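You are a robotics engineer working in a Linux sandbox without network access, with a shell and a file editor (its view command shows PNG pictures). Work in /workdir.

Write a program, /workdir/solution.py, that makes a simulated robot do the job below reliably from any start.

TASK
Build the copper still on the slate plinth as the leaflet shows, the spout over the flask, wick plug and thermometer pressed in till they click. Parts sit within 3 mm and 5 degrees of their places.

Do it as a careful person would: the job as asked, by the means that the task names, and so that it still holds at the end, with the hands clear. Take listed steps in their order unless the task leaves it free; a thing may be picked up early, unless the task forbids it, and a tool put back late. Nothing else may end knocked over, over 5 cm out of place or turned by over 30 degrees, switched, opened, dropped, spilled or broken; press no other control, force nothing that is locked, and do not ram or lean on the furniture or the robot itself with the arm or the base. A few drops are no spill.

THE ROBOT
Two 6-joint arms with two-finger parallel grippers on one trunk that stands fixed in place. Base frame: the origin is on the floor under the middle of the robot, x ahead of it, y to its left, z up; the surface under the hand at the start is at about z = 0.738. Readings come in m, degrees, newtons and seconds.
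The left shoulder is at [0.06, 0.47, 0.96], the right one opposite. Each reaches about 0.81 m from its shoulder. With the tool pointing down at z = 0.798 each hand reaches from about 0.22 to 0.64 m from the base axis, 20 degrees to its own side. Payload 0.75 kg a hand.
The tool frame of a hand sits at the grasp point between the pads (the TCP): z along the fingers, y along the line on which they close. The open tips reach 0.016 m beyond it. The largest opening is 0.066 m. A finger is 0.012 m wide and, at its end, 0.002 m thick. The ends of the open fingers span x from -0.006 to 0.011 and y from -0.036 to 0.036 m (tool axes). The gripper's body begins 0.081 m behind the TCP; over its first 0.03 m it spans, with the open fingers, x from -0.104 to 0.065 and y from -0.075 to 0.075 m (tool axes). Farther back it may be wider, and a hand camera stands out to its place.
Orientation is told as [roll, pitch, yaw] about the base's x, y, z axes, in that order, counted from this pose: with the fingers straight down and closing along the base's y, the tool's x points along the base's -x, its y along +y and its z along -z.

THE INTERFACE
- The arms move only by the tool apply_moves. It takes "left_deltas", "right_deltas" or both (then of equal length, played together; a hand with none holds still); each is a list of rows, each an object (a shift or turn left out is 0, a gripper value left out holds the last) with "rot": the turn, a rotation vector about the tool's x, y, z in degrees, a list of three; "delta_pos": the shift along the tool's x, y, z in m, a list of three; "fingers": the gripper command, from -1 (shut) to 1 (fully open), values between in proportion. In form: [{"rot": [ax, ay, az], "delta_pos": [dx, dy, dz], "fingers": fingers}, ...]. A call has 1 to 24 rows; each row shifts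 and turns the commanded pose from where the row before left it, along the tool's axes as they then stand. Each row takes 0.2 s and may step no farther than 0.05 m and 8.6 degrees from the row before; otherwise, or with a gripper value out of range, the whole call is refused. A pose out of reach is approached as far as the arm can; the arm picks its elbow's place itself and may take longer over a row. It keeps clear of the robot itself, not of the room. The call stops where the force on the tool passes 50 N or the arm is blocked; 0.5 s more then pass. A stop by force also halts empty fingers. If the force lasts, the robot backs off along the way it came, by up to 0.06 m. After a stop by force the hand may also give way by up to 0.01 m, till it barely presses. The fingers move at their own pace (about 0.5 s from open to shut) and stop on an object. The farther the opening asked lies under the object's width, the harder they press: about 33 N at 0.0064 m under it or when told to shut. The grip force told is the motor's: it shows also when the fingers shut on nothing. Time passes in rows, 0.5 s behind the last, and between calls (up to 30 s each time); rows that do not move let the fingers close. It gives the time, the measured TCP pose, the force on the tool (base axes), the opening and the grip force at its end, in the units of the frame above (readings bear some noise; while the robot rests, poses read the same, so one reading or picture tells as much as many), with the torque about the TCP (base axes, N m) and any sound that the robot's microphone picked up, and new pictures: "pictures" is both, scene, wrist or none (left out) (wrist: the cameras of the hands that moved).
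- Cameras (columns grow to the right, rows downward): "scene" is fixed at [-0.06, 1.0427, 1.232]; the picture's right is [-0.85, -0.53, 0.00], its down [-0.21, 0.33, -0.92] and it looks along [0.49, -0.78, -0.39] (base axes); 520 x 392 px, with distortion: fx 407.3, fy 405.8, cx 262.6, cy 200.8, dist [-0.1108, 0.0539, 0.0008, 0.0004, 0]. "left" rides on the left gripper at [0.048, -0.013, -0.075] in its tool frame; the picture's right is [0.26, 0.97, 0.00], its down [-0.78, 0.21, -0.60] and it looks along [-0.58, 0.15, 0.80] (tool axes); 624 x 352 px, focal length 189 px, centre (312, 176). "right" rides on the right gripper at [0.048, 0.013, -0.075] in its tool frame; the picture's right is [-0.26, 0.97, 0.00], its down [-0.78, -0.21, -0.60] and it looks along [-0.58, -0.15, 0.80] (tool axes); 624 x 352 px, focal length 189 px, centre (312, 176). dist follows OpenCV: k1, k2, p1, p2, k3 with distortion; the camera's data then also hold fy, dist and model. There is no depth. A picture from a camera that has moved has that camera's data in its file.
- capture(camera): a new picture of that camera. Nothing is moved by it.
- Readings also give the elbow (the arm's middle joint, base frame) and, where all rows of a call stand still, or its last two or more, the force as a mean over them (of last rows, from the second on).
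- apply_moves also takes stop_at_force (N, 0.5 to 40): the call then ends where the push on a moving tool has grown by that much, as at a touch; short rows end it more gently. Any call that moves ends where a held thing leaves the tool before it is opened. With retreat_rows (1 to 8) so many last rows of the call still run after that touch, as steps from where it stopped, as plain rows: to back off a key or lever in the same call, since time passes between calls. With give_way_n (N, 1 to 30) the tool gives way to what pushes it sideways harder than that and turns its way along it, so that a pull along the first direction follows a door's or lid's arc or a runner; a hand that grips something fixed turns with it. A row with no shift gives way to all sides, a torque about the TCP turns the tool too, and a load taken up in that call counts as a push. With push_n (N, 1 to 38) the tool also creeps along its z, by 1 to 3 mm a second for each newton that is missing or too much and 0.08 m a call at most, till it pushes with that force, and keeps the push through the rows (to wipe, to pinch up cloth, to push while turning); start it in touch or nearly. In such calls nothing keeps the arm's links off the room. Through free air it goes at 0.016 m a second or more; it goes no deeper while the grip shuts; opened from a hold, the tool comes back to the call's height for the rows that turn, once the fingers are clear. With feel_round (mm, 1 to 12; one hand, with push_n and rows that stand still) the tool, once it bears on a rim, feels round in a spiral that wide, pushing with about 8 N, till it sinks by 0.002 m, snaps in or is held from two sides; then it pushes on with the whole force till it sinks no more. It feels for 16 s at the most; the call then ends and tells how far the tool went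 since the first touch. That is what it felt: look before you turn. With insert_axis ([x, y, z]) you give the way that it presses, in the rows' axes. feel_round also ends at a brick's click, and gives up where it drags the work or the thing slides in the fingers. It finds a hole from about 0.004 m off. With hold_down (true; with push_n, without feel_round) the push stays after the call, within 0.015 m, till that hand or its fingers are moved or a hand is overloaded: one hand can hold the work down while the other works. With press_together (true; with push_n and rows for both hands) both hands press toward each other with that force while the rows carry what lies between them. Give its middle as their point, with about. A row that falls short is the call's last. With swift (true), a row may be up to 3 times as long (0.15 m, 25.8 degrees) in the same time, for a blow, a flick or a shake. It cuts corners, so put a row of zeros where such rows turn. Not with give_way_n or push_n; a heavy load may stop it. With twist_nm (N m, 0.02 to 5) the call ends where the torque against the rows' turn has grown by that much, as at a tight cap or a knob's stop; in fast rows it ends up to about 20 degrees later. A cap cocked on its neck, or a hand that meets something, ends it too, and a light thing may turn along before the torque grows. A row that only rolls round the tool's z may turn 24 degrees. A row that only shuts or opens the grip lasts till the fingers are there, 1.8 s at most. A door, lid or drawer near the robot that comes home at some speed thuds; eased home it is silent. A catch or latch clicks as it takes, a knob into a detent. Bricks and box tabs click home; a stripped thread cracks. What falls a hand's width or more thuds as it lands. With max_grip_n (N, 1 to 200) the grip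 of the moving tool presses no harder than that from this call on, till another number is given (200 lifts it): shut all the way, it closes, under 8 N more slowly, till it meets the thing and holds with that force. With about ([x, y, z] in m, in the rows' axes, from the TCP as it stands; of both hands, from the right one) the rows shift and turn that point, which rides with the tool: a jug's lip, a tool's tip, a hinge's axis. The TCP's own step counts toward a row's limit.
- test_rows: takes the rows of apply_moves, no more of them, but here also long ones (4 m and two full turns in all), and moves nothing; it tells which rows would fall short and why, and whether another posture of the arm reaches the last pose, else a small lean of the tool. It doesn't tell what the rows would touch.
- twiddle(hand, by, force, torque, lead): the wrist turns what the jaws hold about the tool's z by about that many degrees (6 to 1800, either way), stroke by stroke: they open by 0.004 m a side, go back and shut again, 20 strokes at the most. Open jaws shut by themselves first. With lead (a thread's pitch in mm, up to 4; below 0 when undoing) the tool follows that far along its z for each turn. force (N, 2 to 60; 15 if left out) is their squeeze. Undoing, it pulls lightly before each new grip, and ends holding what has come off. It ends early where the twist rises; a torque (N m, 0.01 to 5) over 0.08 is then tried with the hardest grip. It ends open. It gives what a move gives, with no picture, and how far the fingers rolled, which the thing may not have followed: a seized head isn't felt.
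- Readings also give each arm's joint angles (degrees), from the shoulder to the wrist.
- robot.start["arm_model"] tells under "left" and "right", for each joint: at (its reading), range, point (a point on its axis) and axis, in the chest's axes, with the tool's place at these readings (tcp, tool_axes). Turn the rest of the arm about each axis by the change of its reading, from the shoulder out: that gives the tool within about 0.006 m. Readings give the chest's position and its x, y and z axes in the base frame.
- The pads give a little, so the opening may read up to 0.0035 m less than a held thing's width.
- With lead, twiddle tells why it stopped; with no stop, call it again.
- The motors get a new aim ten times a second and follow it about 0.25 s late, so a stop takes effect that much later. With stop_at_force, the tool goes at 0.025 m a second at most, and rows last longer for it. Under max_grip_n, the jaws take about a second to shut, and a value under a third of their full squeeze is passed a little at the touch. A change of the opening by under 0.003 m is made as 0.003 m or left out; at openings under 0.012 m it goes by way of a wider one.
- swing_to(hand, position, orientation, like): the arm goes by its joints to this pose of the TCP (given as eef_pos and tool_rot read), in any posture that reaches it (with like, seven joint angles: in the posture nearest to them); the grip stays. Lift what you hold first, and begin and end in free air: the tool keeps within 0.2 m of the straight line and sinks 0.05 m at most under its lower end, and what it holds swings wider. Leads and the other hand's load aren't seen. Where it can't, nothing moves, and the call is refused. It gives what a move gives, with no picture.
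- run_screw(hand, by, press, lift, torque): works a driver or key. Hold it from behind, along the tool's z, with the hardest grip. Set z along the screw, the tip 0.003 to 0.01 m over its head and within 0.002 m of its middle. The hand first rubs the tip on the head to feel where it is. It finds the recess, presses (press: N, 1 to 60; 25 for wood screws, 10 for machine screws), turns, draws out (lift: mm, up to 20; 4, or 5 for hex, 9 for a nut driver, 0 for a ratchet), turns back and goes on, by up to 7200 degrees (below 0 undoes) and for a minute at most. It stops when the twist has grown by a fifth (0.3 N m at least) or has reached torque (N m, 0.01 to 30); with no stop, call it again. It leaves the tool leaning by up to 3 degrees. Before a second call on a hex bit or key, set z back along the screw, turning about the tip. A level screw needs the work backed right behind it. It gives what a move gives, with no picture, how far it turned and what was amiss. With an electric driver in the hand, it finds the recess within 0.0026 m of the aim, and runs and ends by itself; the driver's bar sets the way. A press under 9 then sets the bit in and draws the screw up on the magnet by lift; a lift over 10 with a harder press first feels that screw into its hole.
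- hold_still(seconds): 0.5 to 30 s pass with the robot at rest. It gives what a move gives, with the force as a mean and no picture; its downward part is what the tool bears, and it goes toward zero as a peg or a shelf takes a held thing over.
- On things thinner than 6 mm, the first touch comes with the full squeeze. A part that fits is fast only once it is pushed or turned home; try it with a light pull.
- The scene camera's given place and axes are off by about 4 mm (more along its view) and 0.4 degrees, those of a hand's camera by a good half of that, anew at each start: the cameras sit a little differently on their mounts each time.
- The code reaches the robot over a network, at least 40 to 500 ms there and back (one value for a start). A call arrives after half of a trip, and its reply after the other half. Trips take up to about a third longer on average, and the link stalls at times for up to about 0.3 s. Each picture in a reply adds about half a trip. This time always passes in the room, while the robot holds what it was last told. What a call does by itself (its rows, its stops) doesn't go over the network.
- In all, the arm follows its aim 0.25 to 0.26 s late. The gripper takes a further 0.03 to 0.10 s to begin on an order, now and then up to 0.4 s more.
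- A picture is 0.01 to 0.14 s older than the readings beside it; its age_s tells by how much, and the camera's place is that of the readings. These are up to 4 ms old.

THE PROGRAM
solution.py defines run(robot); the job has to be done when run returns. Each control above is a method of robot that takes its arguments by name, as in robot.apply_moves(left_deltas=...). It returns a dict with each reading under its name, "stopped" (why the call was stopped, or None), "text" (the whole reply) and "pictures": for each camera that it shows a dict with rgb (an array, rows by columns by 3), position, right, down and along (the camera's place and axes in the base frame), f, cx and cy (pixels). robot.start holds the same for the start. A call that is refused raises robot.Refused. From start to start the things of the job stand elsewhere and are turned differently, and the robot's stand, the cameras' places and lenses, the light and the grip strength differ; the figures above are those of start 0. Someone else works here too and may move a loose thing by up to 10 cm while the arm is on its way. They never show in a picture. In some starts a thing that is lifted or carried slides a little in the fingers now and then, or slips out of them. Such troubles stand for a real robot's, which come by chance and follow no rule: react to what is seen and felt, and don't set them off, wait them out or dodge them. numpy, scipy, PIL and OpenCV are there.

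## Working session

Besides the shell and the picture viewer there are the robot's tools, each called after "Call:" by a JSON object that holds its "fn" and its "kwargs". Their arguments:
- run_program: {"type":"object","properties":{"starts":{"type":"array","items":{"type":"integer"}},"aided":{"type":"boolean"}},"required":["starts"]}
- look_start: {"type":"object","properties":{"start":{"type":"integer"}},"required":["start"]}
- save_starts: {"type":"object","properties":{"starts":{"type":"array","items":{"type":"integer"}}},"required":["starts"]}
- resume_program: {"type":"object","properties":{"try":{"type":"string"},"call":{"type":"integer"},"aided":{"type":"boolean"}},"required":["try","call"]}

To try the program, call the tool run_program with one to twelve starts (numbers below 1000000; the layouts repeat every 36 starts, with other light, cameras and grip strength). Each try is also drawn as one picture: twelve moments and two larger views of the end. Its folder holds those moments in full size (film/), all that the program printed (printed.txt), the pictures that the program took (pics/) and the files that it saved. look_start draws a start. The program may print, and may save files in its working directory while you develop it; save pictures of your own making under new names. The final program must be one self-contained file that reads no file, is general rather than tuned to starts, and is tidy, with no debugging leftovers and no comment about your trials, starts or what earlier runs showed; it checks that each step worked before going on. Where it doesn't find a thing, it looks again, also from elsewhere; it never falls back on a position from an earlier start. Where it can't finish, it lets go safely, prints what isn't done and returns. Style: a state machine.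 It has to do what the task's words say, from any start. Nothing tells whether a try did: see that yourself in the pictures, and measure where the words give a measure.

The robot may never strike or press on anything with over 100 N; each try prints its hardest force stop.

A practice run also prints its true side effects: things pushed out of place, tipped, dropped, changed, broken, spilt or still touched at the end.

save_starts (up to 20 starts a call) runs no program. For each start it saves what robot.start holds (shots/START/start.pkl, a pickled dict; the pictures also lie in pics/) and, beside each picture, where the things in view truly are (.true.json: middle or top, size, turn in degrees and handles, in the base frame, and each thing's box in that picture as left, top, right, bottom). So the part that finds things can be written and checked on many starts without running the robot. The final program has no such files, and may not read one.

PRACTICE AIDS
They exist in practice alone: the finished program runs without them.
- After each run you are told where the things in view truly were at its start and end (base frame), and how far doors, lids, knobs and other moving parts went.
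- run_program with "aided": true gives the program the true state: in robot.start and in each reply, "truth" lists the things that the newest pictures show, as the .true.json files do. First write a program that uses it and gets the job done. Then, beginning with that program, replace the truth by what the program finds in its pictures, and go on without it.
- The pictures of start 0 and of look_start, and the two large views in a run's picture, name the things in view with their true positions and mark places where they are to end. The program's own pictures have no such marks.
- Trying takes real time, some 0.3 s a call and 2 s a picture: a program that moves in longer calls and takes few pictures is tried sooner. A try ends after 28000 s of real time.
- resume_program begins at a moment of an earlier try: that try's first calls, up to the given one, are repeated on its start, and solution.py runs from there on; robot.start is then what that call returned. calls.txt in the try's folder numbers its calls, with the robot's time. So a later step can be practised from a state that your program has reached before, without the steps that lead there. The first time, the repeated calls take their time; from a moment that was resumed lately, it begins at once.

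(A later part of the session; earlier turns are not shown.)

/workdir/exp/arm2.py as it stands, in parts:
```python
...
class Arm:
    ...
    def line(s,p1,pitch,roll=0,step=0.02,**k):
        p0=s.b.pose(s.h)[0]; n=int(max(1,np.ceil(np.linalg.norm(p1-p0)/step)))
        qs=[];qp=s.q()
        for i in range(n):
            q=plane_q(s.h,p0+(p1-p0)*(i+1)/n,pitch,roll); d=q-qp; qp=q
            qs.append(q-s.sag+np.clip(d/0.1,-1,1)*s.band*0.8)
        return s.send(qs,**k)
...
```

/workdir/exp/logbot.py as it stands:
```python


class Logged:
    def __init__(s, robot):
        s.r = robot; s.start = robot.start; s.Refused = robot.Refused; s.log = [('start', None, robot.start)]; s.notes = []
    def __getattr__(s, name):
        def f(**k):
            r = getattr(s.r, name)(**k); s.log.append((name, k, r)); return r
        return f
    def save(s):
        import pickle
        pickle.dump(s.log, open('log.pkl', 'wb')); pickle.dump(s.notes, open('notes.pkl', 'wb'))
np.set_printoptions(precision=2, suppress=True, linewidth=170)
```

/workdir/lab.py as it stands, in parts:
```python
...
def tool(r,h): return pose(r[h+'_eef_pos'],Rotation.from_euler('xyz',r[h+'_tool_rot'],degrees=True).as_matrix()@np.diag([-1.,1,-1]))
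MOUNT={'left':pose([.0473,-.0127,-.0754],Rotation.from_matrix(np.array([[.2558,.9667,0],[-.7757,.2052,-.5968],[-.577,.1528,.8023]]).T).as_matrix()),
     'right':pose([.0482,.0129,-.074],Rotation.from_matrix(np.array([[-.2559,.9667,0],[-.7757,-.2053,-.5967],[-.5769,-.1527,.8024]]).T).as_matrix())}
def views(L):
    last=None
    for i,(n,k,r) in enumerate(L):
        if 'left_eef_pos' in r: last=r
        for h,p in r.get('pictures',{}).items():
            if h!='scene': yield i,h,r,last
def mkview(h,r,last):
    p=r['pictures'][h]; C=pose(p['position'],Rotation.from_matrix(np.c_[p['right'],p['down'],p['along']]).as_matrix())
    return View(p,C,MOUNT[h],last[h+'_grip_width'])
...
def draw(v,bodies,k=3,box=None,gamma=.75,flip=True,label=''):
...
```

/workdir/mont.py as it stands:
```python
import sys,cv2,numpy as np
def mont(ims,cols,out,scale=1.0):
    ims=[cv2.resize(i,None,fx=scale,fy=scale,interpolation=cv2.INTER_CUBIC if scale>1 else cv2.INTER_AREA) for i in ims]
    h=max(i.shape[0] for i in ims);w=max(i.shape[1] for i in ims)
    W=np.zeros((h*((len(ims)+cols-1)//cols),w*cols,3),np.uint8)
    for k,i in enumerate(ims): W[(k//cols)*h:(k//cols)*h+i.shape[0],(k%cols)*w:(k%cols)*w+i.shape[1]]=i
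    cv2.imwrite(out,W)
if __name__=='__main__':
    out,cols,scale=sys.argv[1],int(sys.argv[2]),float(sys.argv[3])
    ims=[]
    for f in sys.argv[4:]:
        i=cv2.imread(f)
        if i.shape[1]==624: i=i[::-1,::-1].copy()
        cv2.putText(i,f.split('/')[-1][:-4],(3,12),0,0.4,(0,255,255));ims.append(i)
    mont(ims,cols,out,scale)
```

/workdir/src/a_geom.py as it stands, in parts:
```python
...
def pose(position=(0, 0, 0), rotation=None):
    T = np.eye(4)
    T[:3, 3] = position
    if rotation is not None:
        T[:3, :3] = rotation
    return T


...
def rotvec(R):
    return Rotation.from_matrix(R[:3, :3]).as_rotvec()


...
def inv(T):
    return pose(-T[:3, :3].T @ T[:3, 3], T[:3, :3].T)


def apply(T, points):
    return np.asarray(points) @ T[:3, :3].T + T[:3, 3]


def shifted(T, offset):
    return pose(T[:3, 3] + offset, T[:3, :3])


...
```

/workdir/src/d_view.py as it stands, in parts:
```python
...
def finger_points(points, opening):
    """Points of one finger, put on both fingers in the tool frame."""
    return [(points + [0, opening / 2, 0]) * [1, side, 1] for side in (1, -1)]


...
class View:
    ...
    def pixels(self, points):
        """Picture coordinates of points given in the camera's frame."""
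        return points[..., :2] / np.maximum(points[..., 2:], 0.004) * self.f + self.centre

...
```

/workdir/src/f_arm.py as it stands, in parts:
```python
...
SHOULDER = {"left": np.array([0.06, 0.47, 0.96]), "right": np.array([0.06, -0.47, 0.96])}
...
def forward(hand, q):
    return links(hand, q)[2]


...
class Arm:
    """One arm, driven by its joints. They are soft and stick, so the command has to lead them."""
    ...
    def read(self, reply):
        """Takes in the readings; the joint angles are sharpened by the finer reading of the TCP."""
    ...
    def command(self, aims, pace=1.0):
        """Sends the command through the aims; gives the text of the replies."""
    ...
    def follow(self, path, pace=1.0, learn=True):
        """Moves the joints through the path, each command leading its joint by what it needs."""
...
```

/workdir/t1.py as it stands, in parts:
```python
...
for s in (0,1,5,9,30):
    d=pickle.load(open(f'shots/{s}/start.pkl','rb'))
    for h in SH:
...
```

```bash
cd /workdir && cat > t7.py <<'E'
from lab import *
exec(open('src/f_arm.py').read())
L=pickle.load(open('runs/010_start30/log.pkl','rb'))
for hh in SHOULDER:
    E=[];F=[]
    for i,h,r,last in views(L):
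        if h!=hh: continue
        p=r['pictures'][h]; C=pose(p['position'],Rotation.from_matrix(np.c_[p['right'],p['down'],p['along']]).as_matrix())
        M=inv(tool(last,h))@C; E.append(np.r_[M[:3,3]*1e3,np.degrees(rotvec(M[:3,:3]@MOUNT[h][:3,:3].T))])
        s=-1 if h=='left' else 1; q=np.array(last[h+'_joint angles'])[[0,1,3,4,5,6]]*[s,1,1,s,1,s]
        M=inv(forward(h,q))@C; F.append(np.r_[M[:3,3]*1e3,np.degrees(rotvec(M[:3,:3]@MOUNT[h][:3,:3].T))])
    print(np.mean(E,0),np.std(E,0),'| joints',np.mean(F,0),np.std(F,0))
print(p['position'],p['right'])
L=pickle.load(open('runs/007_start7/log.pkl','rb'))
for i in range(3,34): 
    r=L[i][2]
    if 'left_eef_pos' in r: print(i,len(L[i][1]['left_deltas']),np.round(np.array(L[i][1]['left_deltas'][0].get('delta_pos',[0]))*1e3,1),np.array(r['left_eef_pos'])*1e3,r['left_tool_rot'],r['left_joint angles'])
E
python t7.py
```

```text
[ 47.25 -12.69 -75.46  -0.03   0.07   0.03] [0.18 0.14 0.18 0.04 0.03 0.03] | joints [ 47.45 -12.7  -75.83  -0.03   0.02  -0.02] [0.25 0.28 0.28 0.04 0.05 0.05]
[ 48.21  12.91 -74.02  -0.04  -0.03   0.05] [0.16 0.17 0.15 0.05 0.04 0.03] | joints [ 48.4   12.96 -74.3   -0.05  -0.08   0.09] [0.3  0.25 0.29 0.03 0.06 0.04]
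[ 0.47 -0.29  0.87] [-0.13  0.99  0.1 ]Traceback (most recent call last):
  File "/workdir/t7.py", line 17, in <module>
    if 'left_eef_pos' in r: print(i,len(L[i][1]['left_deltas']),np.round(np.array(L[i][1]['left_deltas'][0].get('delta_pos',[0]))*1e3,1),np.array(r['left_eef_pos'])*1e3,r['left_tool_rot'],r['left_joint angles'])
                                        ~~~~~~~^^^^^^^^^^^^^^^
KeyError: 'left_deltas'
```

```bash
cd /workdir && cat > exp/e5.py <<'E'
def run(robot):
    R=Logged(robot)
    try: main(R)
    finally: R.save()
def main(R):
    A={h:Arm(R,h) for h in SHOULDER}
    for h,a in A.items(): a.follow([np.array([0,-10,100,0,60,0.])])
    h='right'; a=A[h]
    q=np.array([30,30,60,0,55,0.]); a.follow([q])
    def step(tag,d,n,**k):
        T0=forward(h,a.q); q0=a.q.copy()
        r=R.apply_moves(right_deltas=[{'delta_pos':list(forward(h,a.aim)[:3,:3].T@np.array(d)*1e-3/n)}]*n,**k); a.read(r); T=forward(h,a.q)
        print(tag,(T[:3,3]-T0[:3,3])*1e3,np.degrees(rotvec(T[:3,:3]@T0[:3,:3].T)),a.q-q0,r[h+'_ft_force'])
    step('down',[0,0,-30],3)
    for i in range(6): step('zero',[0,0,0],1)
    for i in range(2): step('zero4',[0,0,0],4)
    for i in range(8): step('.01',[0,0,-.01],1)
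    for i in range(10): step('.3',[0,0,-.3],1)
    for i in range(8): step('2/1',[0,0,-2],1)
    for i in range(8): step('2/8',[0,0,-2],8)
    for i in range(8): step('y.5',[0,.5,0],1)
    for i in range(4): step('sf',[0,0,-2],1,stop_at_force=30)
E
cat src/a_geom.py src/f_arm.py exp/logbot.py exp/e5.py > solution.py
```

```text
(no output)
```

Call:
{"fn": "run_program", "kwargs": {"starts": [30], "aided": true}}

```text
start 30: the program ran to its end; ended at 62 s after 58 calls; force stops 0; side effects: none; picture: runs/012_start30/film.png
truly, at the start (base frame, m): slate plinth middle [0.489, -0.05, 0.75], turned -95.0 degrees; brass burner middle [0.59, 0.327, 0.751], turned 154.0 degrees; black stove ring middle [0.481, 0.172, 0.766], turned 177.0 degrees; copper boiler middle [0.593, 0.18, 0.777], turned -30.0 degrees; brass sieve middle [0.365, -0.062, 0.754], turned 3.0 degrees; copper column middle [0.489, 0.26, 0.762], turned 51.0 degrees; onion dome middle [0.382, 0.352, 0.769], turned -137.0 degrees; wooden pillar middle [0.354, -0.311, 0.778], turned 152.0 degrees; copper cooler middle [0.38, -0.458, 0.778], turned -10.0 degrees; cooling coil middle [0.382, 0.024, 0.784], turned -6.0 degrees; receiving flask middle [0.752, -0.253, 0.768], turned -158.0 degrees; swan neck pipe middle [0.539, -0.342, 0.79], turned -93.0 degrees; wick plug middle [0.608, -0.091, 0.746], turned 17.0 degrees; round thermometer middle [0.679, -0.361, 0.75], turned 79.0 degrees
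truly, at the end (base frame, m): slate plinth middle [0.489, -0.05, 0.75], turned -95.0 degrees; brass burner middle [0.59, 0.327, 0.751], turned 154.0 degrees; black stove ring middle [0.481, 0.172, 0.766], turned 177.0 degrees; copper boiler middle [0.593, 0.18, 0.777], turned -30.0 degrees; brass sieve middle [0.365, -0.062, 0.754], turned 3.0 degrees; copper column middle [0.489, 0.26, 0.762], turned 51.0 degrees; onion dome middle [0.382, 0.352, 0.769], turned -137.0 degrees; wooden pillar middle [0.354, -0.311, 0.778], turned 152.0 degrees; copper cooler middle [0.38, -0.458, 0.778], turned -10.0 degrees; cooling coil middle [0.382, 0.024, 0.784], turned -6.0 degrees; receiving flask middle [0.752, -0.253, 0.768], turned -158.0 degrees; swan neck pipe middle [0.539, -0.342, 0.79], turned -93.0 degrees; wick plug middle [0.608, -0.091, 0.746], turned 17.0 degrees; round thermometer middle [0.679, -0.361, 0.75], turned 79.0 degrees; pipe holder middle [0.514, -0.342, 0.77], turned -93.0 degrees; knurled spindle middle [0.502, 0.47, 0.787], turned -93.0 degrees
0, 1.5]
2/1 [-0.1 -0.4 -2.3] [ 0.   -0.02 -0.01] [-0.03 -0.02  0.49 -0.   -0.49 -0.01] [1.6, 2.0, 3.4]
2/1 [-0.01 -0.   -2.49] [-0.02  0.04  0.  ] [-0.    0.09  0.31 -0.   -0.35  0.  ] [-0.5, -0.5, 1.6]
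2/1 [ 0.41  0.4  -0.6 ] [ 0.05 -0.08  0.01] [ 0.01  0.09  0.01  0.   -0.19  0.01] [0.5, 1.1, 2.4]
2/1 [-0.4  -0.3  -2.11] [-0.03  0.04 -0.  ] [-0.01 -0.02  0.42 -0.   -0.35 -0.  ] [0.8, -0.3, 1.3]
2/1 [ 0.5   0.3  -1.89] [ 0.01 -0.01  0.  ] [-0.    0.18  0.07  0.   -0.26  0.  ] [0.8, 0.5, 1.7]
2/1 [-0.29  0.   -2.2 ] [ 0.02 -0.02  0.01] [ 0.01 -0.    0.44  0.   -0.46  0.01] [1.5, -0.2, 1.2]
2/1 [-0.12 -0.21 -2.2 ] [ 0.01 -0.02 -0.  ] [-0.01  0.01  0.42 -0.   -0.45 -0.  ] [1.1, -0.1, 1.4]
2/8 [ 0.01  0.1  -4.3 ] [-0.2   0.35  0.01] [ 0.01  0.39  0.01 -0.    0.01  0.  ] [-2.6, -2.0, 0.6]
2/8 [0.69 0.49 0.2 ] [ 0.13 -0.22  0.01] [ 0.01  0.04 -0.01  0.   -0.29  0.  ] [0.6, 0.6, 1.3]
2/8 [ 0.29 -0.01 -1.5 ] [ 0.02 -0.12 -0.  ] [-0.    0.04  0.27 -0.06 -0.43  0.02] [0.8, 1.2, 2.1]
2/8 [ 0.11  0.11 -0.8 ] [-0.01  0.02  0.  ] [ 0.    0.07  0.03  0.   -0.08  0.  ] [0.5, 0.5, 2.7]
2/8 [ 0.01  0.01 -1.7 ] [ 0.03 -0.05  0.  ] [-0.    0.03  0.3   0.   -0.4   0.  ] [1.2, 1.2, 3.1]
2/8 [ 0.5  0.4 -1.9] [-0.    0.01  0.01] [ 0.01  0.21  0.    0.   -0.21  0.  ] [0.4, 1.0, 2.0]
2/8 [-0.01 -0.7  -2.2 ] [-0.05  0.06 -0.03] [-0.05  0.05  0.32 -0.01 -0.29 -0.02] [-0.6, 0.3, 1.5]
2/8 [ 0.7  0.4 -1.3] [ 0.06 -0.09  0.  ] [-0.    0.17  0.    0.   -0.28  0.  ] [1.2, -0.1, 2.0]
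y.5 [0. 0. 0.] [0. 0. 0.] [0. 0. 0. 0. 0. 0.] [1.8, 0.4, 1.8]
y.5 [ 0.2  0.  -1.7] [-0.07  0.11 -0.01] [-0.01  0.18 -0.02 -0.   -0.03 -0.  ] [-0.6, 0.4, 1.3]
y.5 [0. 0. 0.] [0. 0. 0.] [0. 0. 0. 0. 0. 0.] [0.2, 0.4, 1.4]
y.5 [ 0.1 -0.2 -0. ] [ 0.03  0.02 -0.13] [-0.01 -0.    0.   -0.05  0.    0.16] [-1.7, -0.6, 0.9]
y.5 [ 0.   0.  -2.3] [-0.13  0.17 -0.04] [ 0.02  0.21  0.01 -0.08 -0.    0.09] [-5.2, -3.0, -0.4]
y.5 [0. 0. 0.] [0. 0. 0.] [0. 0. 0. 0. 0. 0.] [-4.0, -3.0, 0.3]
y.5 [-0.6  0.7 -0.3] [-0.04  0.05  0.02] [ 0.1   0.01  0.02 -0.08  0.03  0.12] [-4.1, -3.3, -0.6]
y.5 [0. 0. 0.] [0. 0. 0.] [0. 0. 0. 0. 0. 0.] [-3.6, -2.1, -1.2]
sf [ 0.2  0.1 -0.6] [-0.01  0.02 -0.  ] [-0.    0.08 -0.03 -0.   -0.03 -0.  ] [-2.6, -1.1, 0.5]
sf [ 0.61  0.5  -0.5 ] [ 0.1  -0.16  0.01] [ 0.01  0.09  0.02  0.   -0.29  0.01] [-1.5, -0.6, 0.9]
sf [0.5 0.4 0. ] [ 0.11 -0.18  0.01] [ 0.01  0.03  0.04  0.   -0.27  0.  ] [0.9, 0.8, 1.8]
sf [ 0.39  0.29 -2.  ] [-0.    0.01  0.01] [ 0.    0.19  0.05  0.   -0.24  0.  ] [0.2, 0.0, 1.4]
```

```bash
cd /workdir && cat runs/012*/printed.txt | head -22
```

```text
down [  3.41   0.41 -23.8 ] [ 0.35 -0.81  0.03] [-0.13  0.43  4.17 -0.05 -5.48 -0.1 ] [0.0, 1.3, 2.2]
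zero [ 0.19 -0.2  -0.  ] [-0.   -0.01 -0.02] [-0.02  0.01 -0.01 -0.   -0.01 -0.01] [0.7, 0.4, 1.7]
zero [0. 0. 0.] [0. 0. 0.] [0. 0. 0. 0. 0. 0.] [0.7, 0.6, 1.7]
zero [0. 0. 0.] [0. 0. 0.] [0. 0. 0. 0. 0. 0.] [0.6, 0.2, 2.0]
zero [0. 0. 0.] [0. 0. 0.] [0. 0. 0. 0. 0. 0.] [0.1, 1.1, 2.2]
zero [0. 0. 0.] [0. 0. 0.] [0. 0. 0. 0. 0. 0.] [0.0, 1.1, 1.3]
zero [0. 0. 0.] [0. 0. 0.] [0. 0. 0. 0. 0. 0.] [0.6, 0.3, 2.3]
zero4 [0. 0. 0.] [0. 0. 0.] [0. 0. 0. 0. 0. 0.] [0.3, 0.9, 1.6]
zero4 [0. 0. 0.] [0. 0. 0.] [0. 0. 0. 0. 0. 0.] [0.5, 0.8, 2.1]
.01 [0. 0. 0.] [0. 0. 0.] [0. 0. 0. 0. 0. 0.] [0.9, 0.9, 1.8]
.01 [0. 0. 0.] [0. 0. 0.] [0. 0. 0. 0. 0. 0.] [1.1, -0.4, 1.5]
.01 [0. 0. 0.] [0. 0. 0.] [0. 0. 0. 0. 0. 0.] [1.0, -0.8, 1.7]
.01 [0. 0. 0.] [0. 0. 0.] [0. 0. 0. 0. 0. 0.] [0.6, 0.2, 1.3]
.01 [0. 0. 0.] [0. 0. 0.] [0. 0. 0. 0. 0. 0.] [0.9, -0.3, 1.4]
.01 [0. 0. 0.] [0. 0. 0.] [0. 0. 0. 0. 0. 0.] [1.2, 0.6, 1.9]
.01 [0. 0. 0.] [0. 0. 0.] [0. 0. 0. 0. 0. 0.] [0.4, 0.6, 2.3]
.01 [0. 0. 0.] [0. 0. 0.] [0. 0. 0. 0. 0. 0.] [1.2, 0.9, 1.5]
.3 [-0.1   0.59 -1.61] [-0.06  0.13  0.04] [ 0.05  0.17 -0.04  0.01  0.01  0.02] [-2.5, -1.5, 0.6]
.3 [ 0.1 -0.  -0.3] [-0.01  0.01 -0.  ] [-0.    0.03 -0.   -0.   -0.02 -0.  ] [-0.9, -0.2, 0.7]
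.3 [0. 0. 0.] [0. 0. 0.] [0. 0. 0. 0. 0. 0.] [-0.5, 0.0, 1.3]
.3 [ 0.52  0.11 -0.1 ] [ 0.07 -0.12 -0.01] [-0.02  0.03  0.02 -0.   -0.19 -0.  ] [0.4, 0.3, 1.6]
.3 [-0.01 -0.11 -0.71] [-0.02  0.03 -0.  ] [-0.01  0.02  0.09 -0.   -0.08 -0.  ] [0.8, -0.1, 1.9]
```

```bash
cd /workdir
cat > t8.py <<'E'
from lab import *
exec(open('src/f_arm.py').read())
D={k:(Ct,r) for k,Ct,Cr,st,r in pickle.load(open('ba1_cams.pkl','rb'))}
def box(lo,hi): return np.array([[x,y,z] for x in(lo[0],hi[0]) for y in (lo[1],hi[1]) for z in(lo[2],hi[2])],float)*1e-3
def wire(im,v,T,P,k,col):
    for i in range(8):
        for j in (1,2,4):
            if not i&j:
                p=apply(inv(v.camera)@T,np.linspace(P[i],P[i+j],60)); p=p[p[:,2]>.02]
                if len(p)>1: cv2.polylines(im,[np.round((v.pixels(p)+.5)*k-.5).astype(np.int32)],False,col,1)
ims=[]
L=pickle.load(open('runs/005_start4/log.pkl','rb'))
for i,h,r,last in views(L):
    if i in(14,18,24,27):
        v=mkview(h,r,last); v.camera=D['005_start4',i,h][0]; im=draw(v,[],k=1,flip=False)
        wire(im,v,np.eye(4),box((-100,-600,780),(170,600,833)),1,(0,255,255)); ims.append(im[::-1,::-1].copy())
L=pickle.load(open('runs/010_start30/log.pkl','rb'))
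off={'left':np.array([-1.09,.49,-.12,4.01,-3.16,.73]),'right':np.array([-.08,.54,-.26,.39,1.62,-.84])}; base={'left':np.array([-9,-3.2,2.8])*1e-3,'right':np.array([3.9,-3,1])*1e-3}
def q_(h,r): s=-1 if h=='left' else 1; return np.array(r[h+'_joint angles'])[[0,1,3,4,5,6]]*[s,1,1,s,1,s]
for i,h,r,last in views(L):
    if i in(355,356,357,326):
        o='right'; v=mkview(h,r,last)
        v.camera=D['010_start30',i,h][0] if ('010_start30',i,h) in D else shifted(forward(h,q_(h,last)+off[h]),base[h])@MOUNT[h]
        T=shifted(forward(o,q_(o,last)+off[o]),base[o]); im=draw(v,[],k=3,flip=False,gamma=.5)
        for lo,hi,c in(((-30,-52,-125),(30,52,-72),(0,255,255)),((-104,-24,-140),(-30,24,-81),(255,255,0)),((35,-5,-100),(65,30,-68),(255,0,255)),((-30,-30,-200),(30,30,-125),(0,255,0))): wire(im,v,T,box(lo,hi),3,c)
        c=(v.pixels(apply(inv(v.camera)@T,[0,0,-.1]))*3); im=cv2.getRectSubPix(im,(624,560),tuple(c)); ims.append(im[::-1,::-1].copy())
mont(ims[:4],2,'v/m1.png',1); mont(ims[4:],2,'v/m2.png',1); cv2.imwrite('v/m.png',np.vstack([cv2.imread('v/m1.png'),cv2.imread('v/m2.png')]))
E
python t8.py
```

```text
(no output)
```

View /workdir/v/m.png

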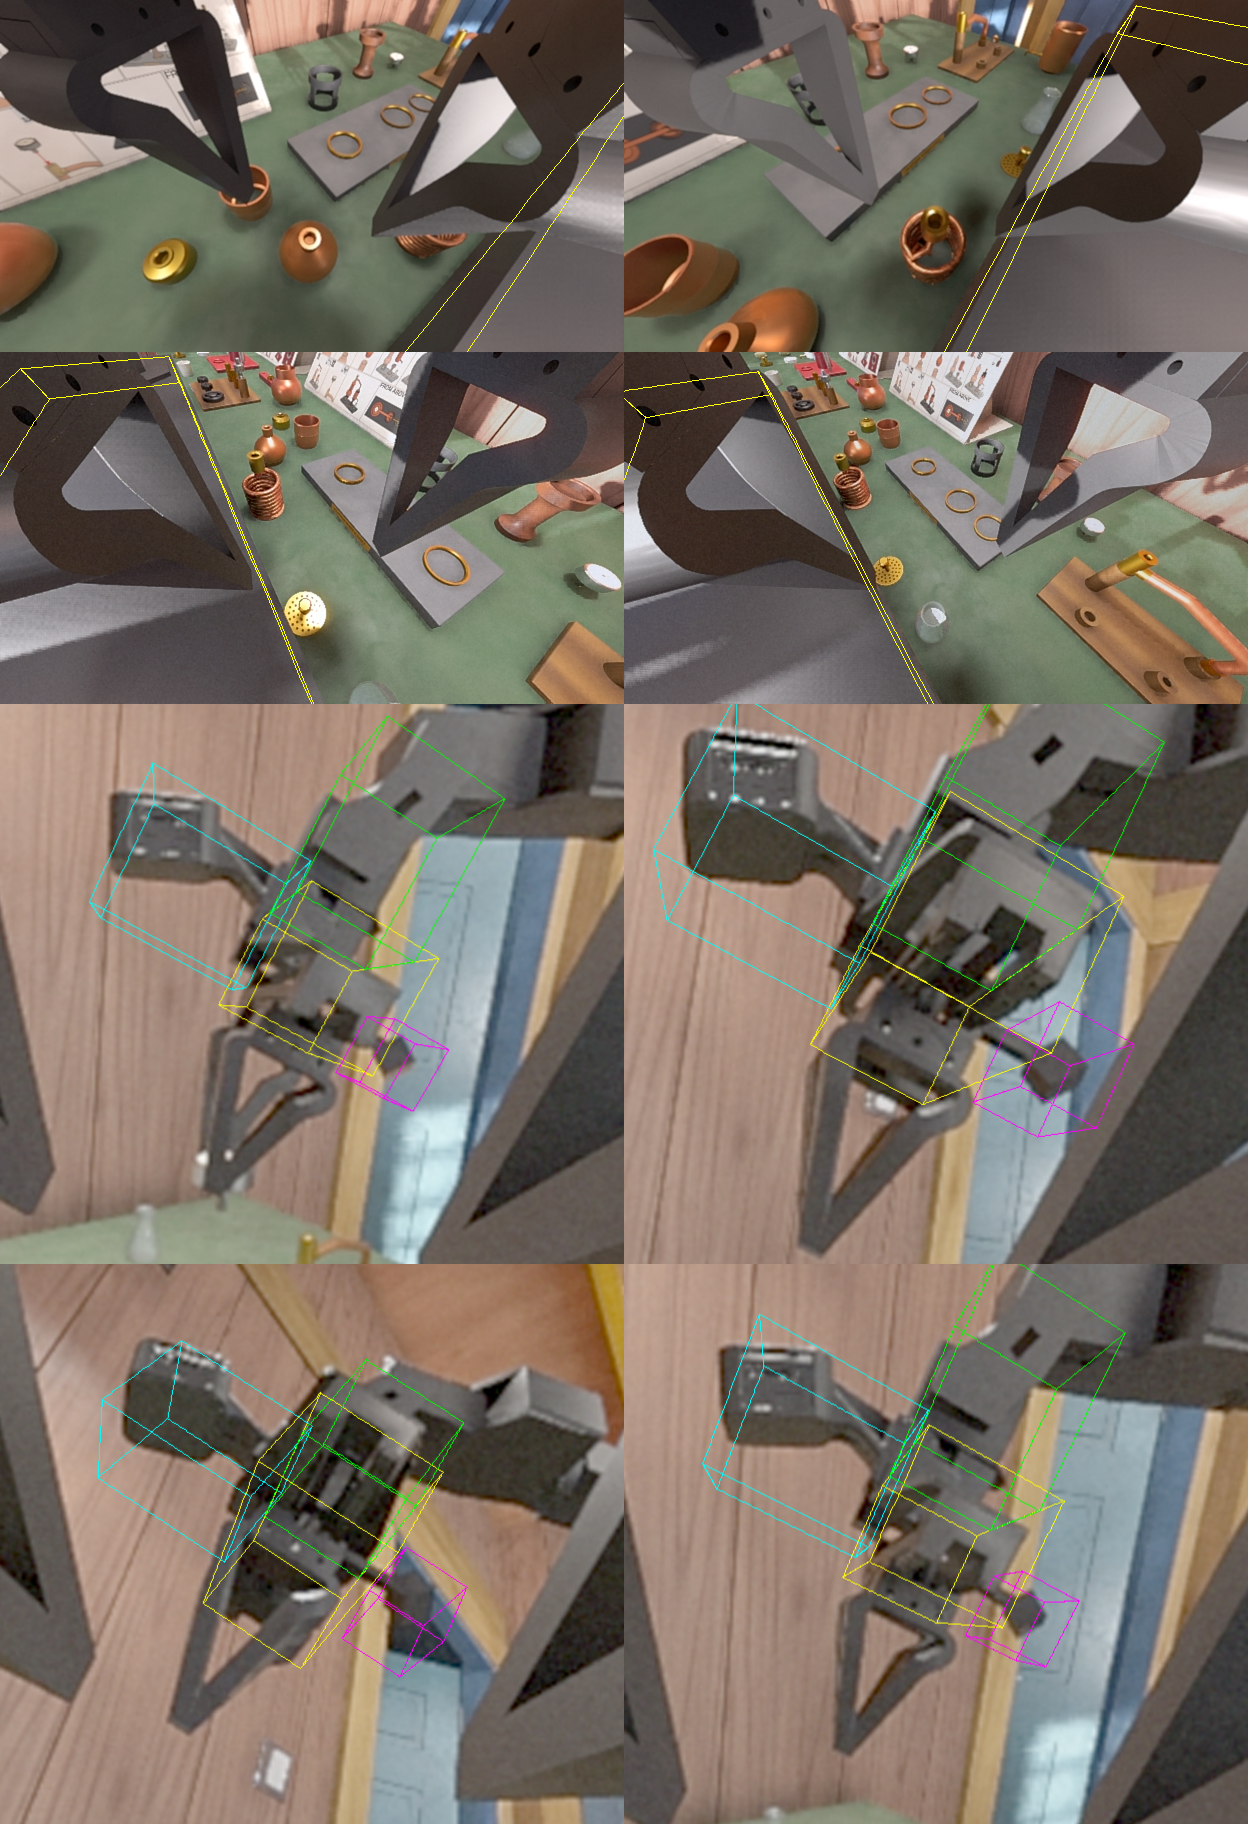

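```bash
cd /workdir && cat > t9.py <<'E'
from lab import *
ims=[]
for s,h in (('30','left'),('3','left'),('12','right')):
    S=pickle.load(open(f'shots/{s}/start.pkl','rb')); v=mkview(h,S,S); k=4
    im=cv2.resize((255*(v.rgb[:,:,::-1]/255.)**.55).astype(np.uint8),None,fx=k,fy=k,interpolation=cv2.INTER_CUBIC)
    for pts in finger_points(FINGER_BLADE,.066):
        for j,p in enumerate(v.pixels(apply(inv(MOUNT[h]),pts))):
            c=tuple(np.round((p+.5)*k-.5).astype(int)); cv2.circle(im,c,2,(0,255,255),-1); cv2.putText(im,str(j),c,0,.6,(0,255,255))
    im=im[100*k:270*k,110*k:514*k].copy()
    for x in range(120,514,20): cv2.putText(im,str(x),((x-110)*k-12,12),0,.4,(255,255,0)); cv2.line(im,((x-110)*k+2,14),((x-110)*k+2,22),(255,255,0))
    for y in range(110,270,20): cv2.putText(im,str(y),(0,(y-100)*k+6),0,.4,(255,255,0))
    ims.append(im)
mont(ims,1,'v/m.png',1)
E
python t9.py
```

```text
(no output)
```

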